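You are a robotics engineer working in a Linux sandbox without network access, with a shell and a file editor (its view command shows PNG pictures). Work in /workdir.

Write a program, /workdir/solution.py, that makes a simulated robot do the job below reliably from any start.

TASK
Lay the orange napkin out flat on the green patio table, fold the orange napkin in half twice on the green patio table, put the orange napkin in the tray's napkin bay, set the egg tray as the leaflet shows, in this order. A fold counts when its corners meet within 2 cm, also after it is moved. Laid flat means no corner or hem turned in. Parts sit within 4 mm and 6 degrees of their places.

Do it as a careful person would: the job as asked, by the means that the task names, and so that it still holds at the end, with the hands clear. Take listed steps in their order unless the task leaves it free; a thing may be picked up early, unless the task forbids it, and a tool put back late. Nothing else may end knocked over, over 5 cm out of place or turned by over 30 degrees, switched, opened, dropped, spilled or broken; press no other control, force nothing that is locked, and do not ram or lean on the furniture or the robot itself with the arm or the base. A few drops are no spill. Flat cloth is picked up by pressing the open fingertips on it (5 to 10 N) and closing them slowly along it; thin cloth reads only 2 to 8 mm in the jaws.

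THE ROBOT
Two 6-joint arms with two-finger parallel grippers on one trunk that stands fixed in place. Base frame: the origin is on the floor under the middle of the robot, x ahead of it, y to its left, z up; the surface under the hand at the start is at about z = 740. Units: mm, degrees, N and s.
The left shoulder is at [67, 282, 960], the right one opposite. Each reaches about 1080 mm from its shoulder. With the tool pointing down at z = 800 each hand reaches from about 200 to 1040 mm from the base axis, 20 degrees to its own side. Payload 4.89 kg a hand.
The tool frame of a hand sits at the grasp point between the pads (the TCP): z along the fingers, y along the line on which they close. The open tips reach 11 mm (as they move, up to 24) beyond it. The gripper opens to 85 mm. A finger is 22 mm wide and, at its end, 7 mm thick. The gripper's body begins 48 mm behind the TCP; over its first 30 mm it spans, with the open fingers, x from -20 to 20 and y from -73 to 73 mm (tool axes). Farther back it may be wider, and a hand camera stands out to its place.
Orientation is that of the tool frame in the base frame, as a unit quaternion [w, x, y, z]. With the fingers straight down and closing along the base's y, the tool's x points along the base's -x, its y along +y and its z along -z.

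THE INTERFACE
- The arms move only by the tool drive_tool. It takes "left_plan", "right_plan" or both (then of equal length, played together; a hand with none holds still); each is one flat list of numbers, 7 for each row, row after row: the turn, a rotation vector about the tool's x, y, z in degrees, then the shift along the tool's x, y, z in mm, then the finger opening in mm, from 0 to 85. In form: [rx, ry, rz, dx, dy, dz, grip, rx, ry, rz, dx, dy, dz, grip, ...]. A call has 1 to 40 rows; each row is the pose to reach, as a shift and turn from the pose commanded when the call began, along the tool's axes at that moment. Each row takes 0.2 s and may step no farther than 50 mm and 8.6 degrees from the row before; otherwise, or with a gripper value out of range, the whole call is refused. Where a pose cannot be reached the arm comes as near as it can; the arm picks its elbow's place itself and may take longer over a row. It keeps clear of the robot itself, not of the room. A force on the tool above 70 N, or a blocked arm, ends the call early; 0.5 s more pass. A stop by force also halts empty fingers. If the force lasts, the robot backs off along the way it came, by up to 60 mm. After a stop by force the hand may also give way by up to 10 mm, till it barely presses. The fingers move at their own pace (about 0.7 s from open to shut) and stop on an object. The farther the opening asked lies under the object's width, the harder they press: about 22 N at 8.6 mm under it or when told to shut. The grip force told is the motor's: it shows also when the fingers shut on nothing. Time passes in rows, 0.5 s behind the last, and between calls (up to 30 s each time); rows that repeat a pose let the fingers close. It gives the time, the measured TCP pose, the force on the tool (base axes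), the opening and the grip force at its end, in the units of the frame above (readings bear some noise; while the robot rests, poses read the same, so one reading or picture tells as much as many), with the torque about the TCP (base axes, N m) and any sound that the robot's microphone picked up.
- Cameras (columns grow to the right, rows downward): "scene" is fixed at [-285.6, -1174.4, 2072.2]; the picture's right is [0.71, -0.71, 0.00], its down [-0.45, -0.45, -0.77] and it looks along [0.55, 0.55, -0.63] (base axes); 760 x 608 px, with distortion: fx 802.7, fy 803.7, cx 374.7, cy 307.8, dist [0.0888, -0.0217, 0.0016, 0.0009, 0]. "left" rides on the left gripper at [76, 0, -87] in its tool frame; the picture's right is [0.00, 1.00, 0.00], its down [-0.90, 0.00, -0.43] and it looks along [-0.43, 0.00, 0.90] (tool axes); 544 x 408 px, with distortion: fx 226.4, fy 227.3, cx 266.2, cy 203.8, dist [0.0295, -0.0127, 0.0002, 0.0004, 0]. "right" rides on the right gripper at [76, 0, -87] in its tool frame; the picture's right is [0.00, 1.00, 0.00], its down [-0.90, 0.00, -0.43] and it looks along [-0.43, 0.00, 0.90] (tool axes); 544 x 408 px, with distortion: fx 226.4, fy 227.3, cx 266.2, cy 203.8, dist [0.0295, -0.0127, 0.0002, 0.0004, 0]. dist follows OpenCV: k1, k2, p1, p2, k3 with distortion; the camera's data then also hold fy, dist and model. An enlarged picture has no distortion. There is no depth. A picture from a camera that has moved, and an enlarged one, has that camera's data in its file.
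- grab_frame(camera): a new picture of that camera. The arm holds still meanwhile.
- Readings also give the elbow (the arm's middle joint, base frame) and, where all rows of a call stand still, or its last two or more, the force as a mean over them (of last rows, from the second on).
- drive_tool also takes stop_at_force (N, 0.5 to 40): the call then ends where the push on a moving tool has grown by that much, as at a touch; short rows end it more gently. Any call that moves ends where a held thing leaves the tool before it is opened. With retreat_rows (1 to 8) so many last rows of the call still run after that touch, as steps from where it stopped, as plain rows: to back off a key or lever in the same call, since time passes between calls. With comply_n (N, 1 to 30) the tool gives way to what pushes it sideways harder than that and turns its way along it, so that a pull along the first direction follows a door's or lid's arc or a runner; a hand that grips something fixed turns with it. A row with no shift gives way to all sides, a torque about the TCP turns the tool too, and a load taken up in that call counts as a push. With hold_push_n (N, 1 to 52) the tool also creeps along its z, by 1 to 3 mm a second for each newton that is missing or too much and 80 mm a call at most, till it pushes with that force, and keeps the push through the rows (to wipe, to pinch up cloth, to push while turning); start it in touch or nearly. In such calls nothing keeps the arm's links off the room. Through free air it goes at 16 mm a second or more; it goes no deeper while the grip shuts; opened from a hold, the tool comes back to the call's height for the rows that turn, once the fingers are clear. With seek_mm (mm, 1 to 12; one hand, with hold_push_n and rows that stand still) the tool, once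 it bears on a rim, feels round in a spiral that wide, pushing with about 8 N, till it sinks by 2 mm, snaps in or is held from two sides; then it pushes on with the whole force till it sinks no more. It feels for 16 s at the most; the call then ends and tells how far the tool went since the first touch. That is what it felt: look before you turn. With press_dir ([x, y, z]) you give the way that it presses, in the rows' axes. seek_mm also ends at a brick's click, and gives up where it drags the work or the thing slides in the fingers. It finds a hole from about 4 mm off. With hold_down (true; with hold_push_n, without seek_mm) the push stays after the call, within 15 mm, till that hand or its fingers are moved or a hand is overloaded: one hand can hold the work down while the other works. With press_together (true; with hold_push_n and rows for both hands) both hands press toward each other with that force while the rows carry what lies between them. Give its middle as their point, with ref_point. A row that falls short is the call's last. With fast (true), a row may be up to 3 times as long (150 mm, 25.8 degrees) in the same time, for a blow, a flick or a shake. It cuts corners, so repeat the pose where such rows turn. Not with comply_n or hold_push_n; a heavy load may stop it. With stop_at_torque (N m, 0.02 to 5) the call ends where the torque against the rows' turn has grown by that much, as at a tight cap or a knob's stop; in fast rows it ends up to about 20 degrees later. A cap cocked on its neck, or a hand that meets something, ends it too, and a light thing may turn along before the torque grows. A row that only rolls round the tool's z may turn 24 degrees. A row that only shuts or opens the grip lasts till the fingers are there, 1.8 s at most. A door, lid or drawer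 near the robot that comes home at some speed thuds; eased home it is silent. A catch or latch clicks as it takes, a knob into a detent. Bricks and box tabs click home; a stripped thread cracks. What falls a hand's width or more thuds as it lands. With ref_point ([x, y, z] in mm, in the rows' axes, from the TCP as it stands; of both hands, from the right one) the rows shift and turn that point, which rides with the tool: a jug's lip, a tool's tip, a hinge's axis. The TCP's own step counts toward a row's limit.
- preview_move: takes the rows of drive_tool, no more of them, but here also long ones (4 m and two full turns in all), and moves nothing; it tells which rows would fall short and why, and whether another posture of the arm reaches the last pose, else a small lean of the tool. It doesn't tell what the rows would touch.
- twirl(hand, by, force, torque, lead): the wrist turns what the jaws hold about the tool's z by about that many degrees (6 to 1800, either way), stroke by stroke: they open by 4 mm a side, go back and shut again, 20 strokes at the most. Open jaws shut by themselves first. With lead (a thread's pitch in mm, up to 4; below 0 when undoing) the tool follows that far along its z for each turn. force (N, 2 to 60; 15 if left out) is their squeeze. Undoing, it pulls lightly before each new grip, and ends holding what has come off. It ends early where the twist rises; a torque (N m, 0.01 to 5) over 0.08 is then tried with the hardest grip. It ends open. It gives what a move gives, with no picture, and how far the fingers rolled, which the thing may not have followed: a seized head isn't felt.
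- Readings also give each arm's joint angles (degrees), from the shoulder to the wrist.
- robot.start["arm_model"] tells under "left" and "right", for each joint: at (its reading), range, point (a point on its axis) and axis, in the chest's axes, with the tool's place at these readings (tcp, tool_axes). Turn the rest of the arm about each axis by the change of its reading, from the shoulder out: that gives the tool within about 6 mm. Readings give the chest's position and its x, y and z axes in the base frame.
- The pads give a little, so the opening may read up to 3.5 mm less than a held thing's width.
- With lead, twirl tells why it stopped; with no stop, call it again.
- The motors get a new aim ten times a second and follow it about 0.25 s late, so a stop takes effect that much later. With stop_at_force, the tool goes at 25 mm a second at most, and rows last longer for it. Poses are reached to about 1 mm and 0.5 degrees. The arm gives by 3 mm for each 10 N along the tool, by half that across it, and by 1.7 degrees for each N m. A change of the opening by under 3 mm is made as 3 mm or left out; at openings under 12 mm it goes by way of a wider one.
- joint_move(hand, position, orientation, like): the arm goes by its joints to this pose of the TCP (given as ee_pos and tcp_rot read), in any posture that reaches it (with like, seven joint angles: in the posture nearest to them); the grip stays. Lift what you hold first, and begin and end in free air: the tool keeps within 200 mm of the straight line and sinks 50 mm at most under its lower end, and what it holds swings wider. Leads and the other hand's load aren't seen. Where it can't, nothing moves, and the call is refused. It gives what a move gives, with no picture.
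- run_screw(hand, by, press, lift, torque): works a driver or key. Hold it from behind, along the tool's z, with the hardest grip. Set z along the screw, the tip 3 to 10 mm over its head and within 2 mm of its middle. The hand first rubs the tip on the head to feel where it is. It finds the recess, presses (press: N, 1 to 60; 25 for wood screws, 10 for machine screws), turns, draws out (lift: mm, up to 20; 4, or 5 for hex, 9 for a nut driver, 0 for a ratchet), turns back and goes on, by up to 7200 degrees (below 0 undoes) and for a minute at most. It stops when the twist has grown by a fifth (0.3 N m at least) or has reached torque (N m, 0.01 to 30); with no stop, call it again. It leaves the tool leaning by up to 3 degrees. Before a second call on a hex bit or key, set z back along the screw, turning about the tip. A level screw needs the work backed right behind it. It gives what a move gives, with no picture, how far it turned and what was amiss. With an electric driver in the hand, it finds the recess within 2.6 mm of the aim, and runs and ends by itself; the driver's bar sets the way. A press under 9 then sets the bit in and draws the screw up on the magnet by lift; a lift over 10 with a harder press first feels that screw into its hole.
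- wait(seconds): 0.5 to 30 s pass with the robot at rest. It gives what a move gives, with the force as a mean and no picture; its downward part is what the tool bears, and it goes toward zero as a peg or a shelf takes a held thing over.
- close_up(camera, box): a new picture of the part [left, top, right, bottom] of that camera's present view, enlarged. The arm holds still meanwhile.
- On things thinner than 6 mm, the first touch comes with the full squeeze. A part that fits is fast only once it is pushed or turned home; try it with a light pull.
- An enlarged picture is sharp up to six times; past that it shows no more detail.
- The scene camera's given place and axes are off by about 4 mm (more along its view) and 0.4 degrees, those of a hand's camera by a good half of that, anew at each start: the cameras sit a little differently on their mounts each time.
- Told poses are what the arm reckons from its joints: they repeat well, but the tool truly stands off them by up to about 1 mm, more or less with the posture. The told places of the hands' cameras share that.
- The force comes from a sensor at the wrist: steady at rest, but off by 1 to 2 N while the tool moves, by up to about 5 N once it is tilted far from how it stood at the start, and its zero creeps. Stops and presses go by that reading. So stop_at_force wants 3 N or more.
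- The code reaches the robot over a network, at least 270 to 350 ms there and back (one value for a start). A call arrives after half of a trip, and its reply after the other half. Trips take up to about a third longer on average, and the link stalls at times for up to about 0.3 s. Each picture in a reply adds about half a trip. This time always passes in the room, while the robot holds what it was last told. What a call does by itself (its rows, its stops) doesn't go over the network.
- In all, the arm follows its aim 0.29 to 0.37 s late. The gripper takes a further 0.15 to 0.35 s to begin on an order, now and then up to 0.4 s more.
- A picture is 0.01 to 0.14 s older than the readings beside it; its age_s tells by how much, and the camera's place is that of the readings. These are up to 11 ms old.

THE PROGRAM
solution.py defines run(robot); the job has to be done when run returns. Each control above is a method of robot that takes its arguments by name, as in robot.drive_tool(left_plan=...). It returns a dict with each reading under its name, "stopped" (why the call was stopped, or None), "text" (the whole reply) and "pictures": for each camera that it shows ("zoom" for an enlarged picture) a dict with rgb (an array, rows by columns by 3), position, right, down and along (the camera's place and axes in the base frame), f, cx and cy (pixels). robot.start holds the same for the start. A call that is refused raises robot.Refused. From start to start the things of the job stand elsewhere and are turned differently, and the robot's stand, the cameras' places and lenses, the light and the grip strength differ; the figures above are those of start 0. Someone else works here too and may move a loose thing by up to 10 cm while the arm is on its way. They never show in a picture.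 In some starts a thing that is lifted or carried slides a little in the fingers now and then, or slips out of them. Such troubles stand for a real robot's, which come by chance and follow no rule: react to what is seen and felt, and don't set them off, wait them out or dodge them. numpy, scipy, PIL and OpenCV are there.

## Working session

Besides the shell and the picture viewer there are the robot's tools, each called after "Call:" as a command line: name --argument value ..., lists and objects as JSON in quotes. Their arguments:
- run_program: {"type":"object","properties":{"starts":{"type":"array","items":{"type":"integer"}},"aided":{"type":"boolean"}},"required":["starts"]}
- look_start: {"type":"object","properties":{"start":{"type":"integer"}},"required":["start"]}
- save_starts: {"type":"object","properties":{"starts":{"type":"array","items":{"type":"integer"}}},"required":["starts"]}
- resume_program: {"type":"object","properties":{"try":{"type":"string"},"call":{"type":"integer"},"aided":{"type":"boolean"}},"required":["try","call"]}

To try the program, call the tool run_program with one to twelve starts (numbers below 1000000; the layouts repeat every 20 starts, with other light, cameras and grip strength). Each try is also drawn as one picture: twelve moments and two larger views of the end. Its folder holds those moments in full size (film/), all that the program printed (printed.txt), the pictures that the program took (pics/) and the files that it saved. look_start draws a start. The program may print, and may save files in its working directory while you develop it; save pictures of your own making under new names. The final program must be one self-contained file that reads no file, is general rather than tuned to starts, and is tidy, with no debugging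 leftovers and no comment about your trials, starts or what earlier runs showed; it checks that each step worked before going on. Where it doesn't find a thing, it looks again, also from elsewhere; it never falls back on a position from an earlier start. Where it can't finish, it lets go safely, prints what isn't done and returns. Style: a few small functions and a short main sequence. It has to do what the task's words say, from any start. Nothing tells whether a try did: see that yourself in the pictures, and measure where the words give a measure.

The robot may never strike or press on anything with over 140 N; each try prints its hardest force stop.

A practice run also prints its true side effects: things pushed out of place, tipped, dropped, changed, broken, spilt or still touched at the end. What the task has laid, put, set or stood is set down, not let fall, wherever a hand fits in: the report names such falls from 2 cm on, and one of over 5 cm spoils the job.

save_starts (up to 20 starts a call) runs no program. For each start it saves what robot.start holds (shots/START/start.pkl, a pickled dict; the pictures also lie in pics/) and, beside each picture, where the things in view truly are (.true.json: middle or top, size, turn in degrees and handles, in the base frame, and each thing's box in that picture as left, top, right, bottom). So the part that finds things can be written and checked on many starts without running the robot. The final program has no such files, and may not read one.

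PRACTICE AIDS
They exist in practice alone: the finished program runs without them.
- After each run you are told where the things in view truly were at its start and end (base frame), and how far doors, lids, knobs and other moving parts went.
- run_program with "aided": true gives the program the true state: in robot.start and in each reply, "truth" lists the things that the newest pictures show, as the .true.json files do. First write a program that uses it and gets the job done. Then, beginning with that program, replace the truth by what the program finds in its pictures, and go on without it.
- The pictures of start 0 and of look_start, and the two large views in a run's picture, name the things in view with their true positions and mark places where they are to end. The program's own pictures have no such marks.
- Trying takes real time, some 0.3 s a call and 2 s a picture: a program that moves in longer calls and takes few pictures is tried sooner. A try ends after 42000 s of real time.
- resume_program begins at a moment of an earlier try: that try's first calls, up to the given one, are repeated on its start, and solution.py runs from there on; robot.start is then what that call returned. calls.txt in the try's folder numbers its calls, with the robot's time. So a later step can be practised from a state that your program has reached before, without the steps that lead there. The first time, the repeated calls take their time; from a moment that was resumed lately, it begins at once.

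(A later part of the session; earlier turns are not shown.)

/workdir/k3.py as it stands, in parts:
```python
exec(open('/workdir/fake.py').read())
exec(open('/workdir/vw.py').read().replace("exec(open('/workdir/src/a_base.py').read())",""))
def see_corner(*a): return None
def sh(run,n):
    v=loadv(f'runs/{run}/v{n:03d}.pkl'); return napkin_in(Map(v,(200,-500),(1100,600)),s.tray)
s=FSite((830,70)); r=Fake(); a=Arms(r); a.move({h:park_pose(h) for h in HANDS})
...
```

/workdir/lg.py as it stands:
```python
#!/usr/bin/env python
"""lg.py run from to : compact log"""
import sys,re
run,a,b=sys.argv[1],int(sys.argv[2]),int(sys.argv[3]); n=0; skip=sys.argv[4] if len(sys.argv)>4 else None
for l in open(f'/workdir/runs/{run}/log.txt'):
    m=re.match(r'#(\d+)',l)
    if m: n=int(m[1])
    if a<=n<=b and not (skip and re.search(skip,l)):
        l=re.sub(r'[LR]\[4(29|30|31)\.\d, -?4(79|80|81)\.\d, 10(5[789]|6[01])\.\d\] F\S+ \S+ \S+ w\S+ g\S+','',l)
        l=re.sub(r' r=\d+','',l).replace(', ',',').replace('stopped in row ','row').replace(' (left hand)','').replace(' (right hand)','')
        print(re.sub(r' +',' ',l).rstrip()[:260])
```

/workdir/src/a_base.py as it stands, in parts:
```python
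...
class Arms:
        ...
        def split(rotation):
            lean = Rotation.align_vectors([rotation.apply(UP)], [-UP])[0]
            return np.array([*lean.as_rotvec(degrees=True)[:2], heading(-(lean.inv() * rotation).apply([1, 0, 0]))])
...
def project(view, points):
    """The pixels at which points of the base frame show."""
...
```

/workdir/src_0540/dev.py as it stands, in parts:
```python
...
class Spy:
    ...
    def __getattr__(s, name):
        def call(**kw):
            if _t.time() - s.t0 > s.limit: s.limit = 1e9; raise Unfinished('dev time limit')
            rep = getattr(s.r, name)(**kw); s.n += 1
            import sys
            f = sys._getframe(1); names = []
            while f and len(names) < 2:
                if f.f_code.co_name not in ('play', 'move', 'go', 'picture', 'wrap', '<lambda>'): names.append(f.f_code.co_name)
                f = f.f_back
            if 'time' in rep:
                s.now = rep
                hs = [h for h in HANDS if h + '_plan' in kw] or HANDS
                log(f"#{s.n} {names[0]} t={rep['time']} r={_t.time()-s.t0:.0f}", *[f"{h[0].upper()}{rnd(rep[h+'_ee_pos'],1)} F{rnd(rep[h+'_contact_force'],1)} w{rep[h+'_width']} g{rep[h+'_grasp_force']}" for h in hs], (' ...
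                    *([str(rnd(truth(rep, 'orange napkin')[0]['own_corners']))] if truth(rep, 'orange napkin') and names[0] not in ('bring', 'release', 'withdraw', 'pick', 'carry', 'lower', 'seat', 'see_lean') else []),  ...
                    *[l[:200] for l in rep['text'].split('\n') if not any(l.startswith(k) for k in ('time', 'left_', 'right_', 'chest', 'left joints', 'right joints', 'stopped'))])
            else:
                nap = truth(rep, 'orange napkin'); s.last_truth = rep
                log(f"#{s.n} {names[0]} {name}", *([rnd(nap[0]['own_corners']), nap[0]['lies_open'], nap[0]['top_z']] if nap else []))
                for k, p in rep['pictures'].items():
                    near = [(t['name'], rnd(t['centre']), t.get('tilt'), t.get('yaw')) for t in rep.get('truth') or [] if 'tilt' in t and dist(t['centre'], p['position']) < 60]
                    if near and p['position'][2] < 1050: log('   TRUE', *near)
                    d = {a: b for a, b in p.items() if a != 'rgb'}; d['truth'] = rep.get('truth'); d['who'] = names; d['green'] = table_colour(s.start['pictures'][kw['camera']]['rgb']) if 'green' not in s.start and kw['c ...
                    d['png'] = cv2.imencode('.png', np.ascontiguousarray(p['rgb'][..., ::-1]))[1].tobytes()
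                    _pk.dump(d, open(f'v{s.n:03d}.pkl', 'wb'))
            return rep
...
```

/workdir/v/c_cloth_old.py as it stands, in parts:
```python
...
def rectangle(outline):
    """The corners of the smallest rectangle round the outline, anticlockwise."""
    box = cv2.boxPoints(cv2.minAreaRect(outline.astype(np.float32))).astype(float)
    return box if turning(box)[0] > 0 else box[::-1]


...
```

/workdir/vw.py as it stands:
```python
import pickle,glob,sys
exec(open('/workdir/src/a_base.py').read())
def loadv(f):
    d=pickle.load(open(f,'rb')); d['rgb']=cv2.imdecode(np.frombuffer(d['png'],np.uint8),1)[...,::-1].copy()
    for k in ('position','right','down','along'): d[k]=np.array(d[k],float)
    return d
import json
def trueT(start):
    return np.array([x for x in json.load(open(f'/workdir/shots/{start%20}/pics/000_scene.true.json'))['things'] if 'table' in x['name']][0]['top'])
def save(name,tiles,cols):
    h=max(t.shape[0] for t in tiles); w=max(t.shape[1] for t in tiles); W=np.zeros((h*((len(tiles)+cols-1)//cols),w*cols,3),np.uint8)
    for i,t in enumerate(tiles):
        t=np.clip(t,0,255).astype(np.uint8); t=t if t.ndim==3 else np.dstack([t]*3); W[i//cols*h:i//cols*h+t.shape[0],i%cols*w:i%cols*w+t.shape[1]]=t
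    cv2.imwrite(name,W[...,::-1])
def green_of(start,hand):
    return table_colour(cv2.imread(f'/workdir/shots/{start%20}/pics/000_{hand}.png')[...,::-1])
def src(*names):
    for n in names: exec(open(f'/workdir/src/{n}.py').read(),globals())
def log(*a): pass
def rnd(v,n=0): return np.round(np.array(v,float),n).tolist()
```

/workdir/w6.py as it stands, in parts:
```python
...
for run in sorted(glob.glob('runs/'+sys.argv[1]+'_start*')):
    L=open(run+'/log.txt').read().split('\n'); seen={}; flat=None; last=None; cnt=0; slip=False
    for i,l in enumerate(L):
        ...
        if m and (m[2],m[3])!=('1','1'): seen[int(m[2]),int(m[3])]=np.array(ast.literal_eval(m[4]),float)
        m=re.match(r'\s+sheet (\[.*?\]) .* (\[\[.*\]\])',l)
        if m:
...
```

```bash
cd /workdir && cat src/e_parts.py
```

```text
# ---------------------------------------------------------------- the parts

class Kind:
    """A round part: its profile, the height at which it is gripped, how far the tips go past that, and how it lies."""

    def __init__(self, colour, profile, grip, past, width, lying):
        self.colour, self.grip, self.past, self.width, self.lying = colour, grip, past, width, lying
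        self.height = profile[-1][0]
        self.points = np.array([at(radius * direction(turn), z - grip) for z, radius in profile for turn in range(0, 360, 9)])

    def tilted(self, lean):
        """Its surface points, from the gripping point, when its top leans by a level vector in degrees."""
        return Rotation.from_rotvec(at(across(lean), 0), degrees=True).apply(self.points)

    def rise(self, tilt):
        """How high its gripping point is when it rests so tilted."""
        return -self.tilted((tilt, 0))[:, 2].min()

    def body(self, xy, floor, tilt=0.0, toward=0.0):
        return self.tilted(tilt * direction(toward)) + at(xy, floor + self.rise(tilt))


EGG = [(28 * (1 - c), 21.2 * s * (1 + 0.15 * c) * (1 + 0.065 * c * c)) for c, s in map(direction, range(0, 181, 10))]
POT = [(0, 15), (35, 15), (46, 12), (52, 7), (54, 2)]
KINDS = {
    "cup": Kind("blue", [(0, 19), (37, 23), (44, 23)], 39, 10, 46, 84),
    "egg": Kind("pale", EGG, 24, 6, 43, 103),
    "honey": Kind("ochre", [(0, 22), (44, 22)], 32, 12, 44, 90),
    "lid": Kind("ochre", [(0, 17), (7, 23), (11, 23), (32, 7)], 26, 7, 15, None),
    "salt": Kind("pale", POT, 32, 12, 30, 90),
    "pepper": Kind("dark", [(z, 0.9 * radius) for z, radius in POT], 32, 12, 30, 90),
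}
YAWS = range(-90, 91, 15)
HOLES = {"left": (-72, 69, 20), "right": (-72, -69, 20), "middle": (-78, 0, 23), "front left": (-134, 40, 16), "front right": (-134, -40, 16)}
LEAFLET = [  # part, hole, height of its foot over the tray's floor, yaw of the hand
    ("cup", "left", 0, 0), ("cup", "right", 0, 0), ("egg", "left", 34, 0), ("egg", "right", 34, 0),
    ("honey", "middle", 0, 90), ("lid", "middle", 37, 90), ("salt", "front left", 0, 0), ("pepper", "front right", 0, 0),
]


def identify(view, thing):
    """Find a thing again in a close view and tell its kind and pose. Gives whether it showed well and in the middle."""
    (z, least, test), floor = COLOURS[thing.colour], thing.floor
    plan = Map(view, thing.xy - 70, thing.xy + 70, z, 0.7)
    outlines = [o for o in plan.pieces(morph(morph(test(plan), cv2.MORPH_OPEN, 7), cv2.MORPH_CLOSE, 7), least) if box_of(o)[2] < 85]
    thing.kind = None
    if not outlines:
        return False
    outline = min(outlines, key=lambda o: dist(o.mean(0), thing.xy) - area(o) ** 0.5 / 2)
    blob, (middle, _, _, turn) = plan.filled(outline), box_of(outline)
    thing.xy, off = middle, dist(middle, thing.xy)
    if off > 16:
        return False

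    def shadow(points):
        return cv2.convexHull(onto(view, points, z).astype(np.float32))[:, 0].astype(float)
    guesses, hollow = [], np.percentile(plan.light[np.linalg.norm(plan.xy - middle, axis=2) < 14], 30) < -0.75
    for name, kind in KINDS.items():
        poses = [(0, 0)] + [(kind.lying, turn + 90 * k) for k in range(4 if kind.lying else 0)]
        for tilt, toward in poses if kind.colour == thing.colour and not (hollow and name == "lid") else ():
            xy = 2 * middle - box_of(shadow(kind.body(middle, floor, tilt, toward)))[0]
            mask = plan.filled(shadow(kind.body(xy, floor, tilt, toward)))
            guesses.append(((mask & blob).sum() / (mask | blob).sum() + 0.05 * (tilt == 0), name, tilt, (*xy, floor, toward)))
    best = 0.75
    for overlap, name, tilt, start in sorted(guesses, reverse=True)[:3]:
        values, share = fit(view, lambda v: KINDS[name].body(v[:2], v[2], tilt, v[3]), start, (4, 2, 1.2))
        score = overlap + share - abs(values[2] - floor) / 100
        log('   guess', name, tilt, rnd(values, 1), round(overlap, 2), round(share, 2), round(score, 2))
        if score > best:
            best, thing.kind, thing.tilt, thing.xy, thing.toward = score, name, tilt, values[:2], values[3]
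    return thing.kind is not None


def best_grasp(site, hand, thing, xy, yaws=YAWS):
    """The yaw and forward lean of the hand that reach a point and leave the fingers most room."""
    def merit(grasp):
        yaw, lean = grasp
        room = min(site.room(xy + out * direction(yaw + 90), thing) for out in (-48, -34, 34, 48))
        return min(room, 30) - abs(yaw) / 30 - lean / 2 + 5 * min(0, spare_reach(hand, at(xy, 830), tool(yaw, lean, yaw)) - 15)
    return max(itertools.product(yaws, (0, 14, 26)), key=merit)


def look_yaw(site, hand, xy, wanted):
    """A yaw near the wanted one at which a hand that looks down at a point is in reach and short of the leaflet."""
    def cost(yaw):
        tcp = at(xy + 76 * direction(yaw), LOOK_Z)
        return abs(yaw - wanted) / 15 + max(0, tcp[0] - site.front - 435) + max(0, 15 - spare_reach(hand, tcp))
    return min(range(-135, 136, 15), key=cost)


def examine(arms, site, hand, thing, yaw=None):
    """Look at a thing from above, following it if it isn't quite there. Gives its place if it is a part."""
    for _ in range(3):
        before, thing.floor = thing.xy, INSERT_Z - 6 if site.tray.covers(thing.xy) else TABLE_Z
        view = look_down(arms, hand, before, look_yaw(site, hand, before, best_grasp(site, hand, thing, before)[0]) if yaw is None else yaw)
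        if identify(view, thing):
            return thing.xy
        if dist(before, thing.xy) < 8:
            break
    return None


def hand_for(xy):
    return LEFT if xy[1] > -200 and spare_reach(LEFT, at(xy, 830)) > 80 else RIGHT


def find_part(arms, site, name):
    """A loose part of this kind, just measured by the hand that is to take it."""
    for looker, shift in ((None, None), (RIGHT, (0, 0)), (LEFT, (0, 0)), (RIGHT, (70, -150)), (LEFT, (70, 150)), (RIGHT, (-60, 130))):
        if looker:
            site.survey(arms, looker, shift)
        loose = [t for t in site.things if t.colour == KINDS[name].colour and not t.placed and t.kind in (name, None)]
        for thing in sorted(loose, key=lambda t: (t.kind is None, t.likeness.get(name, 0) < 0, -t.xy[1])):
            hand = hand_for(thing.xy)
            if examine(arms, site, hand, thing) is None:
                site.things.remove(thing)
                break
            if thing.kind == name:
                return hand, thing
    raise Unfinished(f"the {name} is not to be seen")


def hold_pose(kind, point, yaw, lean=0.0, back=0.0, grip=None):
    rotation = tool(yaw, lean, yaw)
    return by_tip(point + (kind.past - back) * rotation.apply(UP), rotation, grip, kind.width)


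def withdraw(arms, hand, opening):
    """Open the fingers, draw them back along their length and rise."""
    arms.go(hand, grip=opening)
    clear = arms.position(hand) - 45 * arms.rotation(hand).apply(UP)
    arms.move({hand: (clear, None, None)}, {hand: (at(clear, LOOK_Z), None, None)}, step=30)


def gripped(arms, hand, kind):
    return abs(arms.width(hand) - kind.width + 1.5) < 4.5


def pick(arms, hand, thing, yaw, lean=0.0):
    kind = KINDS[thing.kind]
    point, opening = at(thing.xy, thing.floor + kind.rise(thing.tilt)), kind.width + 18
    above = hold_pose(kind, point, yaw, lean, 45, opening)
    arms.move({hand: (at(above[0], max(above[0][2], LOOK_Z - 15)), above[1], opening)}, {hand: above}, step=30)
    arms.move(*({hand: hold_pose(kind, point, yaw, lean, back)} for back in (40, 0)), step=5, stop_at_force=5)
    blocked = arms.position(hand)[2] > hold_pose(kind, point, yaw, lean)[0][2] + 8
    if not blocked:
        arms.go(hand, grip=max(kind.width - 10, 0))
    if blocked or not gripped(arms, hand, kind):
        withdraw(arms, hand, opening)
        return False
    return True


def carry(arms, site, hand, thing, point, yaw, lean=0.0):
    """Take the held part over whatever is in the way to just above a point. Gives whether it is still held."""
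    kind, start = KINDS[thing.kind], arms.position(hand)
    end, rotation, _ = hold_pose(kind, point + 18 * UP, yaw, lean)
    way, blend = np.linspace(start, end, int(dist(start, end) / 27) + 2), Arms.blend(arms.rotation(hand), rotation)[0]
    heights = maximum_filter1d([site.highest(xy, thing) + kind.grip + 30 for xy in way], 3, mode="nearest")
    heights[-2:] = np.maximum(heights[-2:], end[2])
    stops = [(at(xy, z), blend(share), None) for xy, z, share in zip(way, heights, np.linspace(0, 1, len(way)))]
    arms.move(*({hand: stop} for stop in stops + [(end, None, None)]), step=28)
    return gripped(arms, hand, kind)


def lower(arms, hand, kind, point, yaw, lean=0.0, beyond=1.0):
    """Lower the held part till it touches or is there. Gives how far above the point it stopped."""
    end, rotation, _ = hold_pose(kind, point, yaw, lean)
    arms.move(*({hand: (at(end, z), rotation, None)} for z in (arms.position(hand)[2] - 1, end[2] - beyond)), step=1.7, stop_at_force=3)
    return arms.position(hand)[2] - end[2]


def put_down(arms, site, hand, thing, spot, tilt, yaw, lean):
    """Set the held part on a spot of the table."""
    kind = KINDS[thing.kind]
    point = at(spot, TABLE_Z + kind.rise(tilt))
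    if carry(arms, site, hand, thing, point, yaw, lean):
        lower(arms, hand, kind, point, yaw, lean, 1 if thing.floor == TABLE_Z else 8)
        thing.xy = spot
    withdraw(arms, hand, kind.width + 16)


def shift_part(arms, site, hand, thing, spot):
    """Move a part to a spot of the table. One that lies is laid with its top to the left."""
    yaw, lean = best_grasp(site, hand, thing, thing.xy, [(thing.toward + 90) % 180 - 90] if thing.tilt else YAWS)
    if thing.tilt:
        end_yaw = wrapped(90 + yaw - thing.toward)
    else:
        end_yaw = yaw if lean else best_grasp(site, hand, thing, spot)[0]
    if pick(arms, hand, thing, yaw, lean):
        put_down(arms, site, hand, thing, spot, thing.tilt, end_yaw, lean)


def stand_up(arms, site, thing):
    """Stand up a part that lies with its top to the left."""
    if pick(arms, LEFT, thing, wrapped(thing.toward + 180), 31):
        put_down(arms, site, LEFT, thing, thing.xy, 0, 90, 31 - thing.tilt)


def clear_lane(arms, site):
    """Move the parts that stand in the napkin's way to the right end of the table."""
    def aside(xy):
        return site.lane - 570 < xy[1] < site.lane - 315 and spare_reach(RIGHT, at(xy, 830)) > 30
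    strangers, calibrated = [], False
    for _ in range(14):
        site.survey(arms, RIGHT)
        close = [t for t in site.things if -290 < t.xy[1] - site.lane < 200 and all(dist(t.xy, xy) > 25 for xy in strangers)]
        if not calibrated and site.things:
            mark = min(site.things, key=lambda t: dist(t.xy, arm_base(RIGHT)) + 500 * (t.colour != "blue"))
            calibrated = calibrate(arms, RIGHT, lambda yaw: examine(arms, site, RIGHT, mark, yaw))
        if not close:
            return
        for thing in sorted(close, key=lambda t: t.xy[1]):
            noted = thing.xy
            if examine(arms, site, RIGHT, thing) is None:
                strangers.append(noted)
                break
            shift_part(arms, site, RIGHT, thing, site.free_spot(thing, thing.xy, 62, aside))
    raise Unfinished("there is no room for the napkin")


def handy_spot(site, thing):
    """A roomy spot in the middle of the table, which both hands reach."""
    def between(xy):
        return hand_for(xy) == LEFT and spare_reach(RIGHT, at(xy, 830)) > 30
    return site.free_spot(thing, np.array([site.front + 130, site.lane - 50]), 110 if thing.tilt else 80, between)


def fetch(arms, site, name):
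    """Find a part and make it ready for the left hand: in its reach and, unless it is an egg, upright."""
    for _ in range(8):
        hand, thing = find_part(arms, site, name)
        awkward = thing.tilt and (abs(wrapped(thing.toward - 90)) > 30 or site.room(thing.xy, thing) < 90)
        if hand == RIGHT or awkward or site.tray.covers(thing.xy):
            shift_part(arms, site, hand, thing, handy_spot(site, thing))
        elif thing.tilt and name != "egg":
            stand_up(arms, site, thing)
        else:
            return thing
    raise Unfinished(f"the {name} could not be picked up")


def see_hole(arms, site, hole, yaw):
    """The exact place of an empty hole, by the edges of its mouth and of its floor, or None."""
    *offset, radius = HOLES[hole]
    xy, score = site.tray.spot(offset), 0
    view = look_down(arms, LEFT, xy, yaw)
    for z in (INSERT_Z, TRAY_FLOOR_Z):
        plan = Map(view, xy - 40, xy + 40, z, 0.2)
        image = np.dstack([plan.red, plan.blue, 0.4 * plan.light])
        for turn in range(0, 360, 5):
            inner, outer = (np.round(140 + r * direction(turn) / 0.2).astype(int) for r in (radius - 0.5, radius + 0.5))
            step = image[inner[0]:, inner[1]:][:121, :121] - image[outer[0]:, outer[1]:][:121, :121]
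            score = score + np.minimum(np.linalg.norm(step, axis=2), 0.15)
    found = plan.xy[140:261, 140:261].reshape(-1, 2)[cv2.GaussianBlur(score, (0, 0), 1).argmax()]
    log('   hole', hole, rnd(found, 1), rnd(found - site.tray.middle, 1), round(score.max() / np.median(score), 1))
    if score.max() < 2.6 * np.median(score):
        return None
    site.tray = Tray(found, heading(site.tray.axes[0]), offset)
    return found


def calibrate_left(arms, site):
    for _ in range(3):
        if calibrate(arms, LEFT, lambda yaw: see_hole(arms, site, "middle", yaw)):
            return
        site.tray = find_tray(arms)[0]
    raise Unfinished("the tray's holes are not to be seen")


def see_placed(arms, name, xy, foot, yaw):
    """The exact place of a part that should stand upright at this place and height, or None."""
    view = look_down(arms, LEFT, xy, yaw)
    values, share = fit(view, lambda v: KINDS[name].body(v[:2], v[2]), (*xy, foot), (4, 2, 1.2))
    log('   placed', name, rnd(values, 1), rnd(values - [*xy, foot], 1), share)
    coloured = COLOURS[KINDS[name].colour][2](Map(view, xy - 8, xy + 8, foot + 35)).mean() > 0.3
    return values[:2] if coloured and share > 0.35 and dist(values, xy) < 4 and abs(values[2] - foot) < 21 else None


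def see_lean(arms, egg):
    """Measure from two sides how an egg leans in its cup. Gives whether it is there."""
    kind, mount = KINDS["egg"], arms.mount[LEFT]
    point, lean = at(egg.xy, egg.floor + kind.grip), egg.tilt * direction(egg.toward)
    for yaw in (90, 0):
        rotation, side = tool(yaw, 20, yaw), direction(yaw + 90)
        arms.go(LEFT, point - rotation.apply(mount["position"] + 210 * mount["along"]), rotation, OPEN)
        view = arms.picture(LEFT, box_points(egg.xy - 55, egg.xy + 55, point[2]))
        values, share = fit(view, lambda v: kind.tilted(lean + v[3] * side) + v[:3], (*point, 0), (5, 3, 1.5, 1.2))
        log('   lean', yaw, rnd(values - [*point, 0], 1), share)
        if share < 0.45 or dist(values, point) > 12:
            return False
        lean = lean + values[3] * side
    egg.tilt, egg.toward = np.linalg.norm(lean), heading(lean)
    return True


def straighten(arms, egg):
    """Turn an egg in its cup, grip by grip, till it stands straight. Gives whether it does."""
    kind = KINDS["egg"]
    for _ in range(6):
        if not see_lean(arms, egg):
            return False
        if egg.tilt < 3.5:
            return True
        yaw = (egg.toward + 90) % 180 - 90
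        half = min(egg.tilt / 2, 26) * round(direction(yaw) @ direction(egg.toward))
        if pick(arms, LEFT, egg, yaw, -half):
            point = at(egg.xy, egg.floor + kind.grip)
            arms.move(*({LEFT: hold_pose(kind, point + 10 * UP, yaw, lean)} for lean in (-half, half)), step=10)
            lower(arms, LEFT, kind, point, yaw, half, 2)
            withdraw(arms, LEFT, kind.width + 12)
            egg.tilt -= 2 * abs(half)
    return False


def seat(arms, kind, point, yaw, lean):
    """Lower the held part home; where it meets a rim, lift it and try a little aside. Gives whether it went in."""
    for shift in [(0, 0)] + [1.3 * direction(turn) for turn in (0, 180, 120, 300, 240, 60)]:
        arms.go(LEFT, *hold_pose(kind, point + at(shift, 16), yaw, lean))
        short = lower(arms, LEFT, kind, point + at(shift, 0), yaw, lean)
        log('   lower', round(short, 1), rnd(arms.position(LEFT)[:2] - point[:2], 1))
        if short < 5:
            return True
    return False


def set_part(arms, site, name, hole, rise, yaw, under):
    """Set one part into its hole, or onto the part that is in that hole. Gives the part."""
    kind, foot = KINDS[name], TRAY_FLOOR_Z + rise
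    for _ in range(6):
        thing = fetch(arms, site, name)
        xy = see_placed(arms, under.kind, site.tray.spot(HOLES[hole][:2]), TRAY_FLOOR_Z, yaw) if under else see_hole(arms, site, hole, yaw)
        if xy is None:
            site.tray = find_tray(arms)[0]
            continue
        grasp, lean = ((thing.toward, -38), 26) if thing.tilt else (best_grasp(site, LEFT, thing, thing.xy)[:1], 0)
        point = at(xy, foot + kind.grip)
        if not pick(arms, LEFT, thing, *grasp):
            continue
        if not (carry(arms, site, LEFT, thing, point, yaw, lean) and seat(arms, kind, point, yaw, lean)):
            put_down(arms, site, LEFT, thing, handy_spot(site, thing), thing.tilt, grasp[0], -38 if thing.tilt else 0)
            continue
        withdraw(arms, LEFT, kind.width + 12)
        thing.xy, thing.floor, thing.tilt, thing.toward = xy, foot, max(thing.tilt - 64, 0), yaw
        if straighten(arms, thing) if name == "egg" else see_placed(arms, name, xy, foot, yaw) is not None:
            thing.placed, thing.top = True, foot + kind.height
            return thing
    raise Unfinished(f"the {name} is not in its place")


def set_tray(arms, site):
    site.survey(arms, RIGHT)
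    holes = {}
    for name, hole, rise, yaw in LEAFLET:
        holes[hole] = set_part(arms, site, name, hole, rise, yaw, holes.get(hole))
```

```bash
cd /workdir && ./lg.py 033_start30 145 166 'touch_down' | cut -c1-215; echo; ./lg.py 033_start30 256 279 'touch_down' | grep -v "level" | cut -c1-215 | tail -14
```

```text
#146 pinch t=369.1 R[524.3,266.8,762.3] F[-0.1,-2.1,11.2] w37.6 g1.8 [[513,-39,741],[517,-41,742],[501,273,741],[499,273,742]] M[-0.12,-0.06,0.07]
 level 1.7 9 [0.1,-3.2,11.0]
#147 pinch t=372.7 R[523.8,250.8,763.8] F[-0.6,2.9,11.5] w2.9 g3.9 [[512,-36,741],[516,-38,742],[504,248,740],[502,253,744]] M[0.01,-0.11,0.02]
#148 pinch t=374.3 R[523.8,251.0,763.8] F[-0.3,2.3,9.6] w2.9 g3.1 [[512,-36,741],[516,-38,742],[504,248,740],[502,253,744]] M[-0.06,-0.06,0.02]
#149 second_fold t=376.5 R[511.4,244.1,766.8] F[0.7,0.0,0.4] w2.4 g2.5 [[512,-36,741],[516,-38,742],[506,243,740],[503,249,741]]
#150 second_fold t=379.1 L[634.0,267.0,892.6] F[-0.3,0.4,0.3] w38.4 g0.1 [[512,-36,741],[516,-38,742],[506,243,740],[503,249,740]]
#151 see_corner close_up [[512,-36,741],[516,-38,742],[506,243,740],[503,249,740]] 0.48 770.0
 corner left (1,1) 1218 ([649,284],[-9,4])
#152 pinch t=382.0 L[625.1,273.2,800.4] F[-0.7,0.3,0.9] w38.4 g0.0 [[512,-36,741],[516,-38,742],[506,243,740],[503,249,740]] M[-0.05,-0.1,0.01]
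#154 pinch t=387.4 L[625.7,274.3,763.5] F[-0.6,3.4,12.4] w37.6 g3.5 [[512,-36,741],[516,-38,742],[506,243,740],[503,249,741]] M[0.08,0.09,-0.02]
 level 1.7 6 [0.1,3.1,11.5]
#155 pinch t=391.0 L[625.3,256.2,764.9] F[0.0,2.5,9.7] w2.9 g6.0 [[513,-36,741],[518,-38,742],[506,242,740],[503,249,741]] M[-0.03,-0.05,0.0]
#156 pinch t=392.6 L[625.2,256.3,764.9] F[0.5,1.6,7.3] w2.9 g6.0 [[513,-36,741],[518,-38,742],[506,242,740],[503,249,741]] M[-0.05,-0.03,0.01]
#157 swing t=394.8 L[626.9,214.8,831.0] F[-0.7,0.2,0.7] w2.9 g5.4 R[514.0,208.8,828.5] F[0.9,0.0,-1.0] w2.4 g2.9 [[513,-36,741],[518,-38,742],[546,249,741],[505,213,801]]
#158 see_corner close_up [[513,-36,741],[518,-38,742],[547,249,741],[506,213,801]] 0.42 834.0
 corner left (1,1) 126 None
#159 see_corner close_up [[513,-36,741],[518,-38,742],[547,249,741],[506,213,801]] 0.42 834.0
 corner right (-1,1) 0 None
#160 swing t=400.0 L[641.2,14.8,838.6] F[-0.9,1.3,-0.5] w2.9 g5.1 R[528.2,12.6,833.2] F[1.1,-0.4,-0.4] w2.4 g3.2 [[514,-37,741],[518,-38,742],[614,72,746],[518,27,809]]
#161 see_corner close_up [[514,-37,741],[518,-38,742],[613,70,744],[518,28,809]] 0.24 841.0
 corner right (-1,-1) 1142 ([514,-38],[2,5])
#162 see_corner close_up [[514,-37,741],[518,-38,742],[612,69,744],[518,28,809]] 0.24 841.0
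 corner left (1,-1) 1204 ([674,-29],[6,11])
#163 swing t=403.0 L[644.4,-15.4,781.4] F[-1.0,1.7,-0.8] w2.9 g5.4 R[532.8,-21.5,779.1] F[1.5,0.3,0.1] w2.4 g2.9 [[514,-37,741],[518,-38,742],[602,71,744],[523,-6,755]]
#164 slip_off t=405.4 L[644.3,-15.4,781.4] F[-0.9,2.0,-0.6] w39.7 g0.0 R[532.9,-21.5,779.0] F[1.7,0.6,-0.1] w40.3 g0.1 [[514,-37,741],[518,-38,742],[602,72,744],[514,-21,760]]
#165 slip_off t=407.9 L[644.6,-32.8,890.8] F[-0.7,2.1,-0.7] w39.7 g0.0 R[518.5,-39.1,884.2] F[1.7,0.0,-0.4] w40.3 g0.1 [[513,-37,741],[517,-38,741],[602,71,744],[512,-36,759]]
#166 release t=409.5 L[644.8,-32.8,890.7] F[-0.9,2.0,-0.8] w39.7 g0.1 R[518.5,-39.0,889.7] F[1.9,0.3,0.0] w40.3 g0.1

#270 swing t=689.1 L[642.2,217.5,830.8] F[-1.2,1.0,1.0] w2.9 g4.8 R[530.5,217.7,828.5] F[0.8,0.1,-1.5] w1.9 g14.3 [[517,-24,745],[518,-28,747],[558,260,741],[523,221,801]]
#271 see_corner close_up [[517,-24,745],[518,-28,747],[561,261,741],[523,221,801]] 0.42 833.0
 corner left (1,1) 0 None
#272 see_corner close_up [[517,-24,745],[518,-28,747],[561,261,741],[523,221,801]] 0.42 833.0
 corner right (-1,1) 16 None
#273 swing t=694.3 L[641.4,17.0,838.1] F[-1.1,2.6,0.3] w2.9 g5.5 R[531.5,22.9,832.1] F[1.3,0.0,0.2] w1.9 g13.9 [[517,-24,745],[518,-28,746],[607,65,746],[523,38,808]]
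#274 see_corner close_up [[517,-24,745],[518,-28,747],[607,65,745],[522,38,808]] 0.24 840.0
 corner right (-1,-1) 1026 ([519,-28],[7,3])
#275 see_corner close_up [[517,-24,745],[518,-28,747],[607,65,746],[522,38,808]] 0.24 840.0
 corner left (1,-1) 1155 ([677,-28],[6,11])
#276 swing t=697.2 L[649.4,-11.7,781.8] F[-1.6,2.3,-0.1] w2.9 g5.8 R[538.1,-13.3,778.5] F[1.5,-0.2,0.4] w1.9 g14.2 [[517,-24,746],[518,-28,747],[569,70,743],[529,2,755]]
#277 slip_off t=699.6 L[649.4,-11.7,781.3] F[-1.6,2.4,-0.4] w39.7 g0.0 R[538.2,-13.0,778.0] F[1.4,-0.1,0.0] w40.0 g0.2 [[517,-24,744],[518,-28,745],[566,68,744],[522,-12,760]]
#278 slip_off t=702.2 L[648.9,-30.0,891.2] F[-1.1,2.5,-0.1] w39.7 g0.0 R[523.6,-30.9,883.4] F[1.5,-0.1,-0.2] w40.0 g0.1 [[516,-24,742],[518,-29,742],[566,66,744],[516,-28,758]]
#279 release t=703.8 L[649.0,-29.9,890.9] F[-1.1,2.4,-0.2] w39.7 g0.2 R[523.9,-30.5,890.6] F[1.5,-0.4,-0.5] w40.0 g0.0
```

```bash
cd /workdir && cat > w7.py <<'E'
exec(open('/workdir/vw.py').read()); src('b_site','c_cloth')
import re,glob,ast
tiles=[]
for run in sorted(glob.glob('runs/03[123]_start*')):
    L=open(run+'/log.txt').read().split('\n'); last=None
    for i,l in enumerate(L):
        m=re.match(r'\s+sheet (\[.*?\]) .* (\[\[.*\]\])',l)
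        if m: last=np.array(ast.literal_eval(m[2]),float); size=ast.literal_eval(m[1])
        m=re.match(r'\s+corner (\w+) \(-1, 1\) (\d+)',l)
        if m and size[0]<200:
            n=int(re.match(r'#(\d+)',L[i-1])[1]); d=loadv(f'{run}/v{n:03d}.pkl'); c=last[1]
            tr=np.array([t for t in d['truth'] if t['name']=='orange napkin'][0]['own_corners']); top=tr[np.argsort(tr[:,1])[2:]]; lo=top[top[:,2].argmin()]
            xy=np.stack(np.meshgrid(c[0]+130-np.arange(170),c[1]+40-np.arange(130),indexing='ij'),-1)
            px=project(d,np.dstack([xy,np.full(xy.shape[:2],741.)])).astype(np.float32); im=cv2.remap(d['rgb'],px,None,cv2.INTER_LINEAR)
            cv2.rectangle(im,(2,92),(78,168),(255,255,255),1)
            cv2.putText(im,f"{run[6:8]}/{run[14:]} z{lo[2]-740:.0f} {m[2]}",(1,10),0,.38,(0,0,255) if lo[2]>770 else (255,0,0),1); tiles.append(im)
save('v/a.png',tiles,11); print(len(tiles))
E
python w7.py
```

```text
38
```

View /workdir/v/a.png

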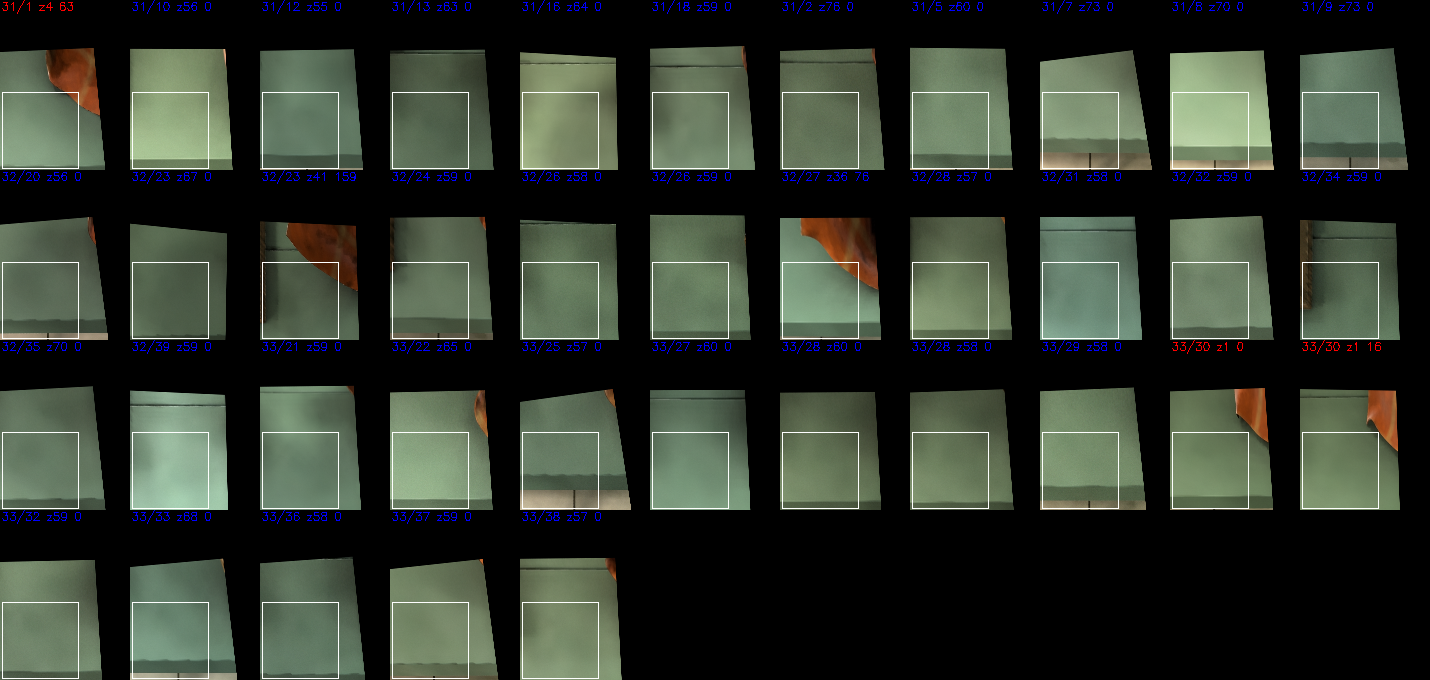

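```bash
cd /workdir && cat ds.py | head -30; cat t13.py | head -40
```

```text
import re,glob,sys,ast,numpy as np,pickle,os
out=[]
for run in sorted(sum((glob.glob(f'runs/{r}_start*') for r in sys.argv[1:]),[])):
    if not os.path.exists(run+'/log.txt'): continue
    L=open(run+'/log.txt').read().split('\n'); flat=None; steps=[]
    for l in L:
        m=re.match(r'#(\d+) (\S+)',l)
        if not m: continue
        if ' t=' in l: steps.append(m[2])
        if m[2] in('lay_tail','lay_across'): flat=None
        k=re.search(r'close_up (\[\[.*\]\]) (\S+) (\S+)',l)
        if k and m[2] in('see_napkin','see_bay','close_views'):
            c=np.array(ast.literal_eval(k[1]),float); op=float(k[2])
            if op>.85:
                flat=c; o=sorted(range(4),key=lambda j:flat[j,0]); n=sorted(o[:2],key=lambda j:flat[j,1]); f=sorted(o[2:],key=lambda j:flat[j,1]); order=[n[0],f[0],f[1],n[1]]
            if flat is not None:
                stage=0 if op>.85 else 1 if .42<op<.6 else 2 if op<.3 else None
                if stage is not None: out.append(dict(run=run[5:],n=int(m[1]),who=m[2],stage=stage,L=c[order],op=op,stroked='stroke' in steps or not steps or m[2]!='see_napkin'))
            steps=[]
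pickle.dump(out,open('ds.pkl','wb')); print(len(out),[sum(d['stage']==s and d['stroked'] for d in out) for s in range(3)])
exec(open('/workdir/vw.py').read()); src('b_site','c_cloth')
last=[]
def log(*a): last[:]=a
for st in range(3):
  rows=[]
  for d in pickle.load(open('ds.pkl','rb')):
    if d['stage']!=st or not d['stroked'] or d['who']=='close_views' or d['run'][:3]=='018' and st<2: continue
    v=loadv(f"runs/{d['run']}/v{d['n']:03d}.pkl"); s=int(d['run'].split('start')[1])
    if v.get('green') is None: v['green']=green_of(s,v['cam'])
    T=trueT(s); tray=Tray(T[:2]+[-142,338],0,(0,0)); L=d['L']; m=L.mean(0)[:2]
    sheet=napkin_in(Map(v,m-300,m+300,TABLE_Z+(8 if m[1]>T[1]+200 else 0)),tray)
    if not sheet: continue
    need=next((k for k in range(0,8) if sheet.neat(st,k)),9)
    q=d['op'] if st==0 else max(np.linalg.norm((L[1]-L[0])[:2]),np.linalg.norm((L[2]-L[3])[:2])) if st==1 else max(np.linalg.norm((a-b)[:2]) for a in L for b in L)
    rows.append((round(q,2) if st==0 else round(q),need,d['run'].replace('_start','/')+':%d'%d['n']))
  rows.sort(); print('stage',st)
  print(' '.join(f'{q}:{n}' for q,n,_ in rows if q<70))
  print('  false accept',[r for r in rows if r[1]==0 and (r[0]<.95 if st==0 else r[0]>(13,19)[st-1])],'false reject',[r for r in rows if r[1]>0 and st and r[0]<(11,16)[st-1]])
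```

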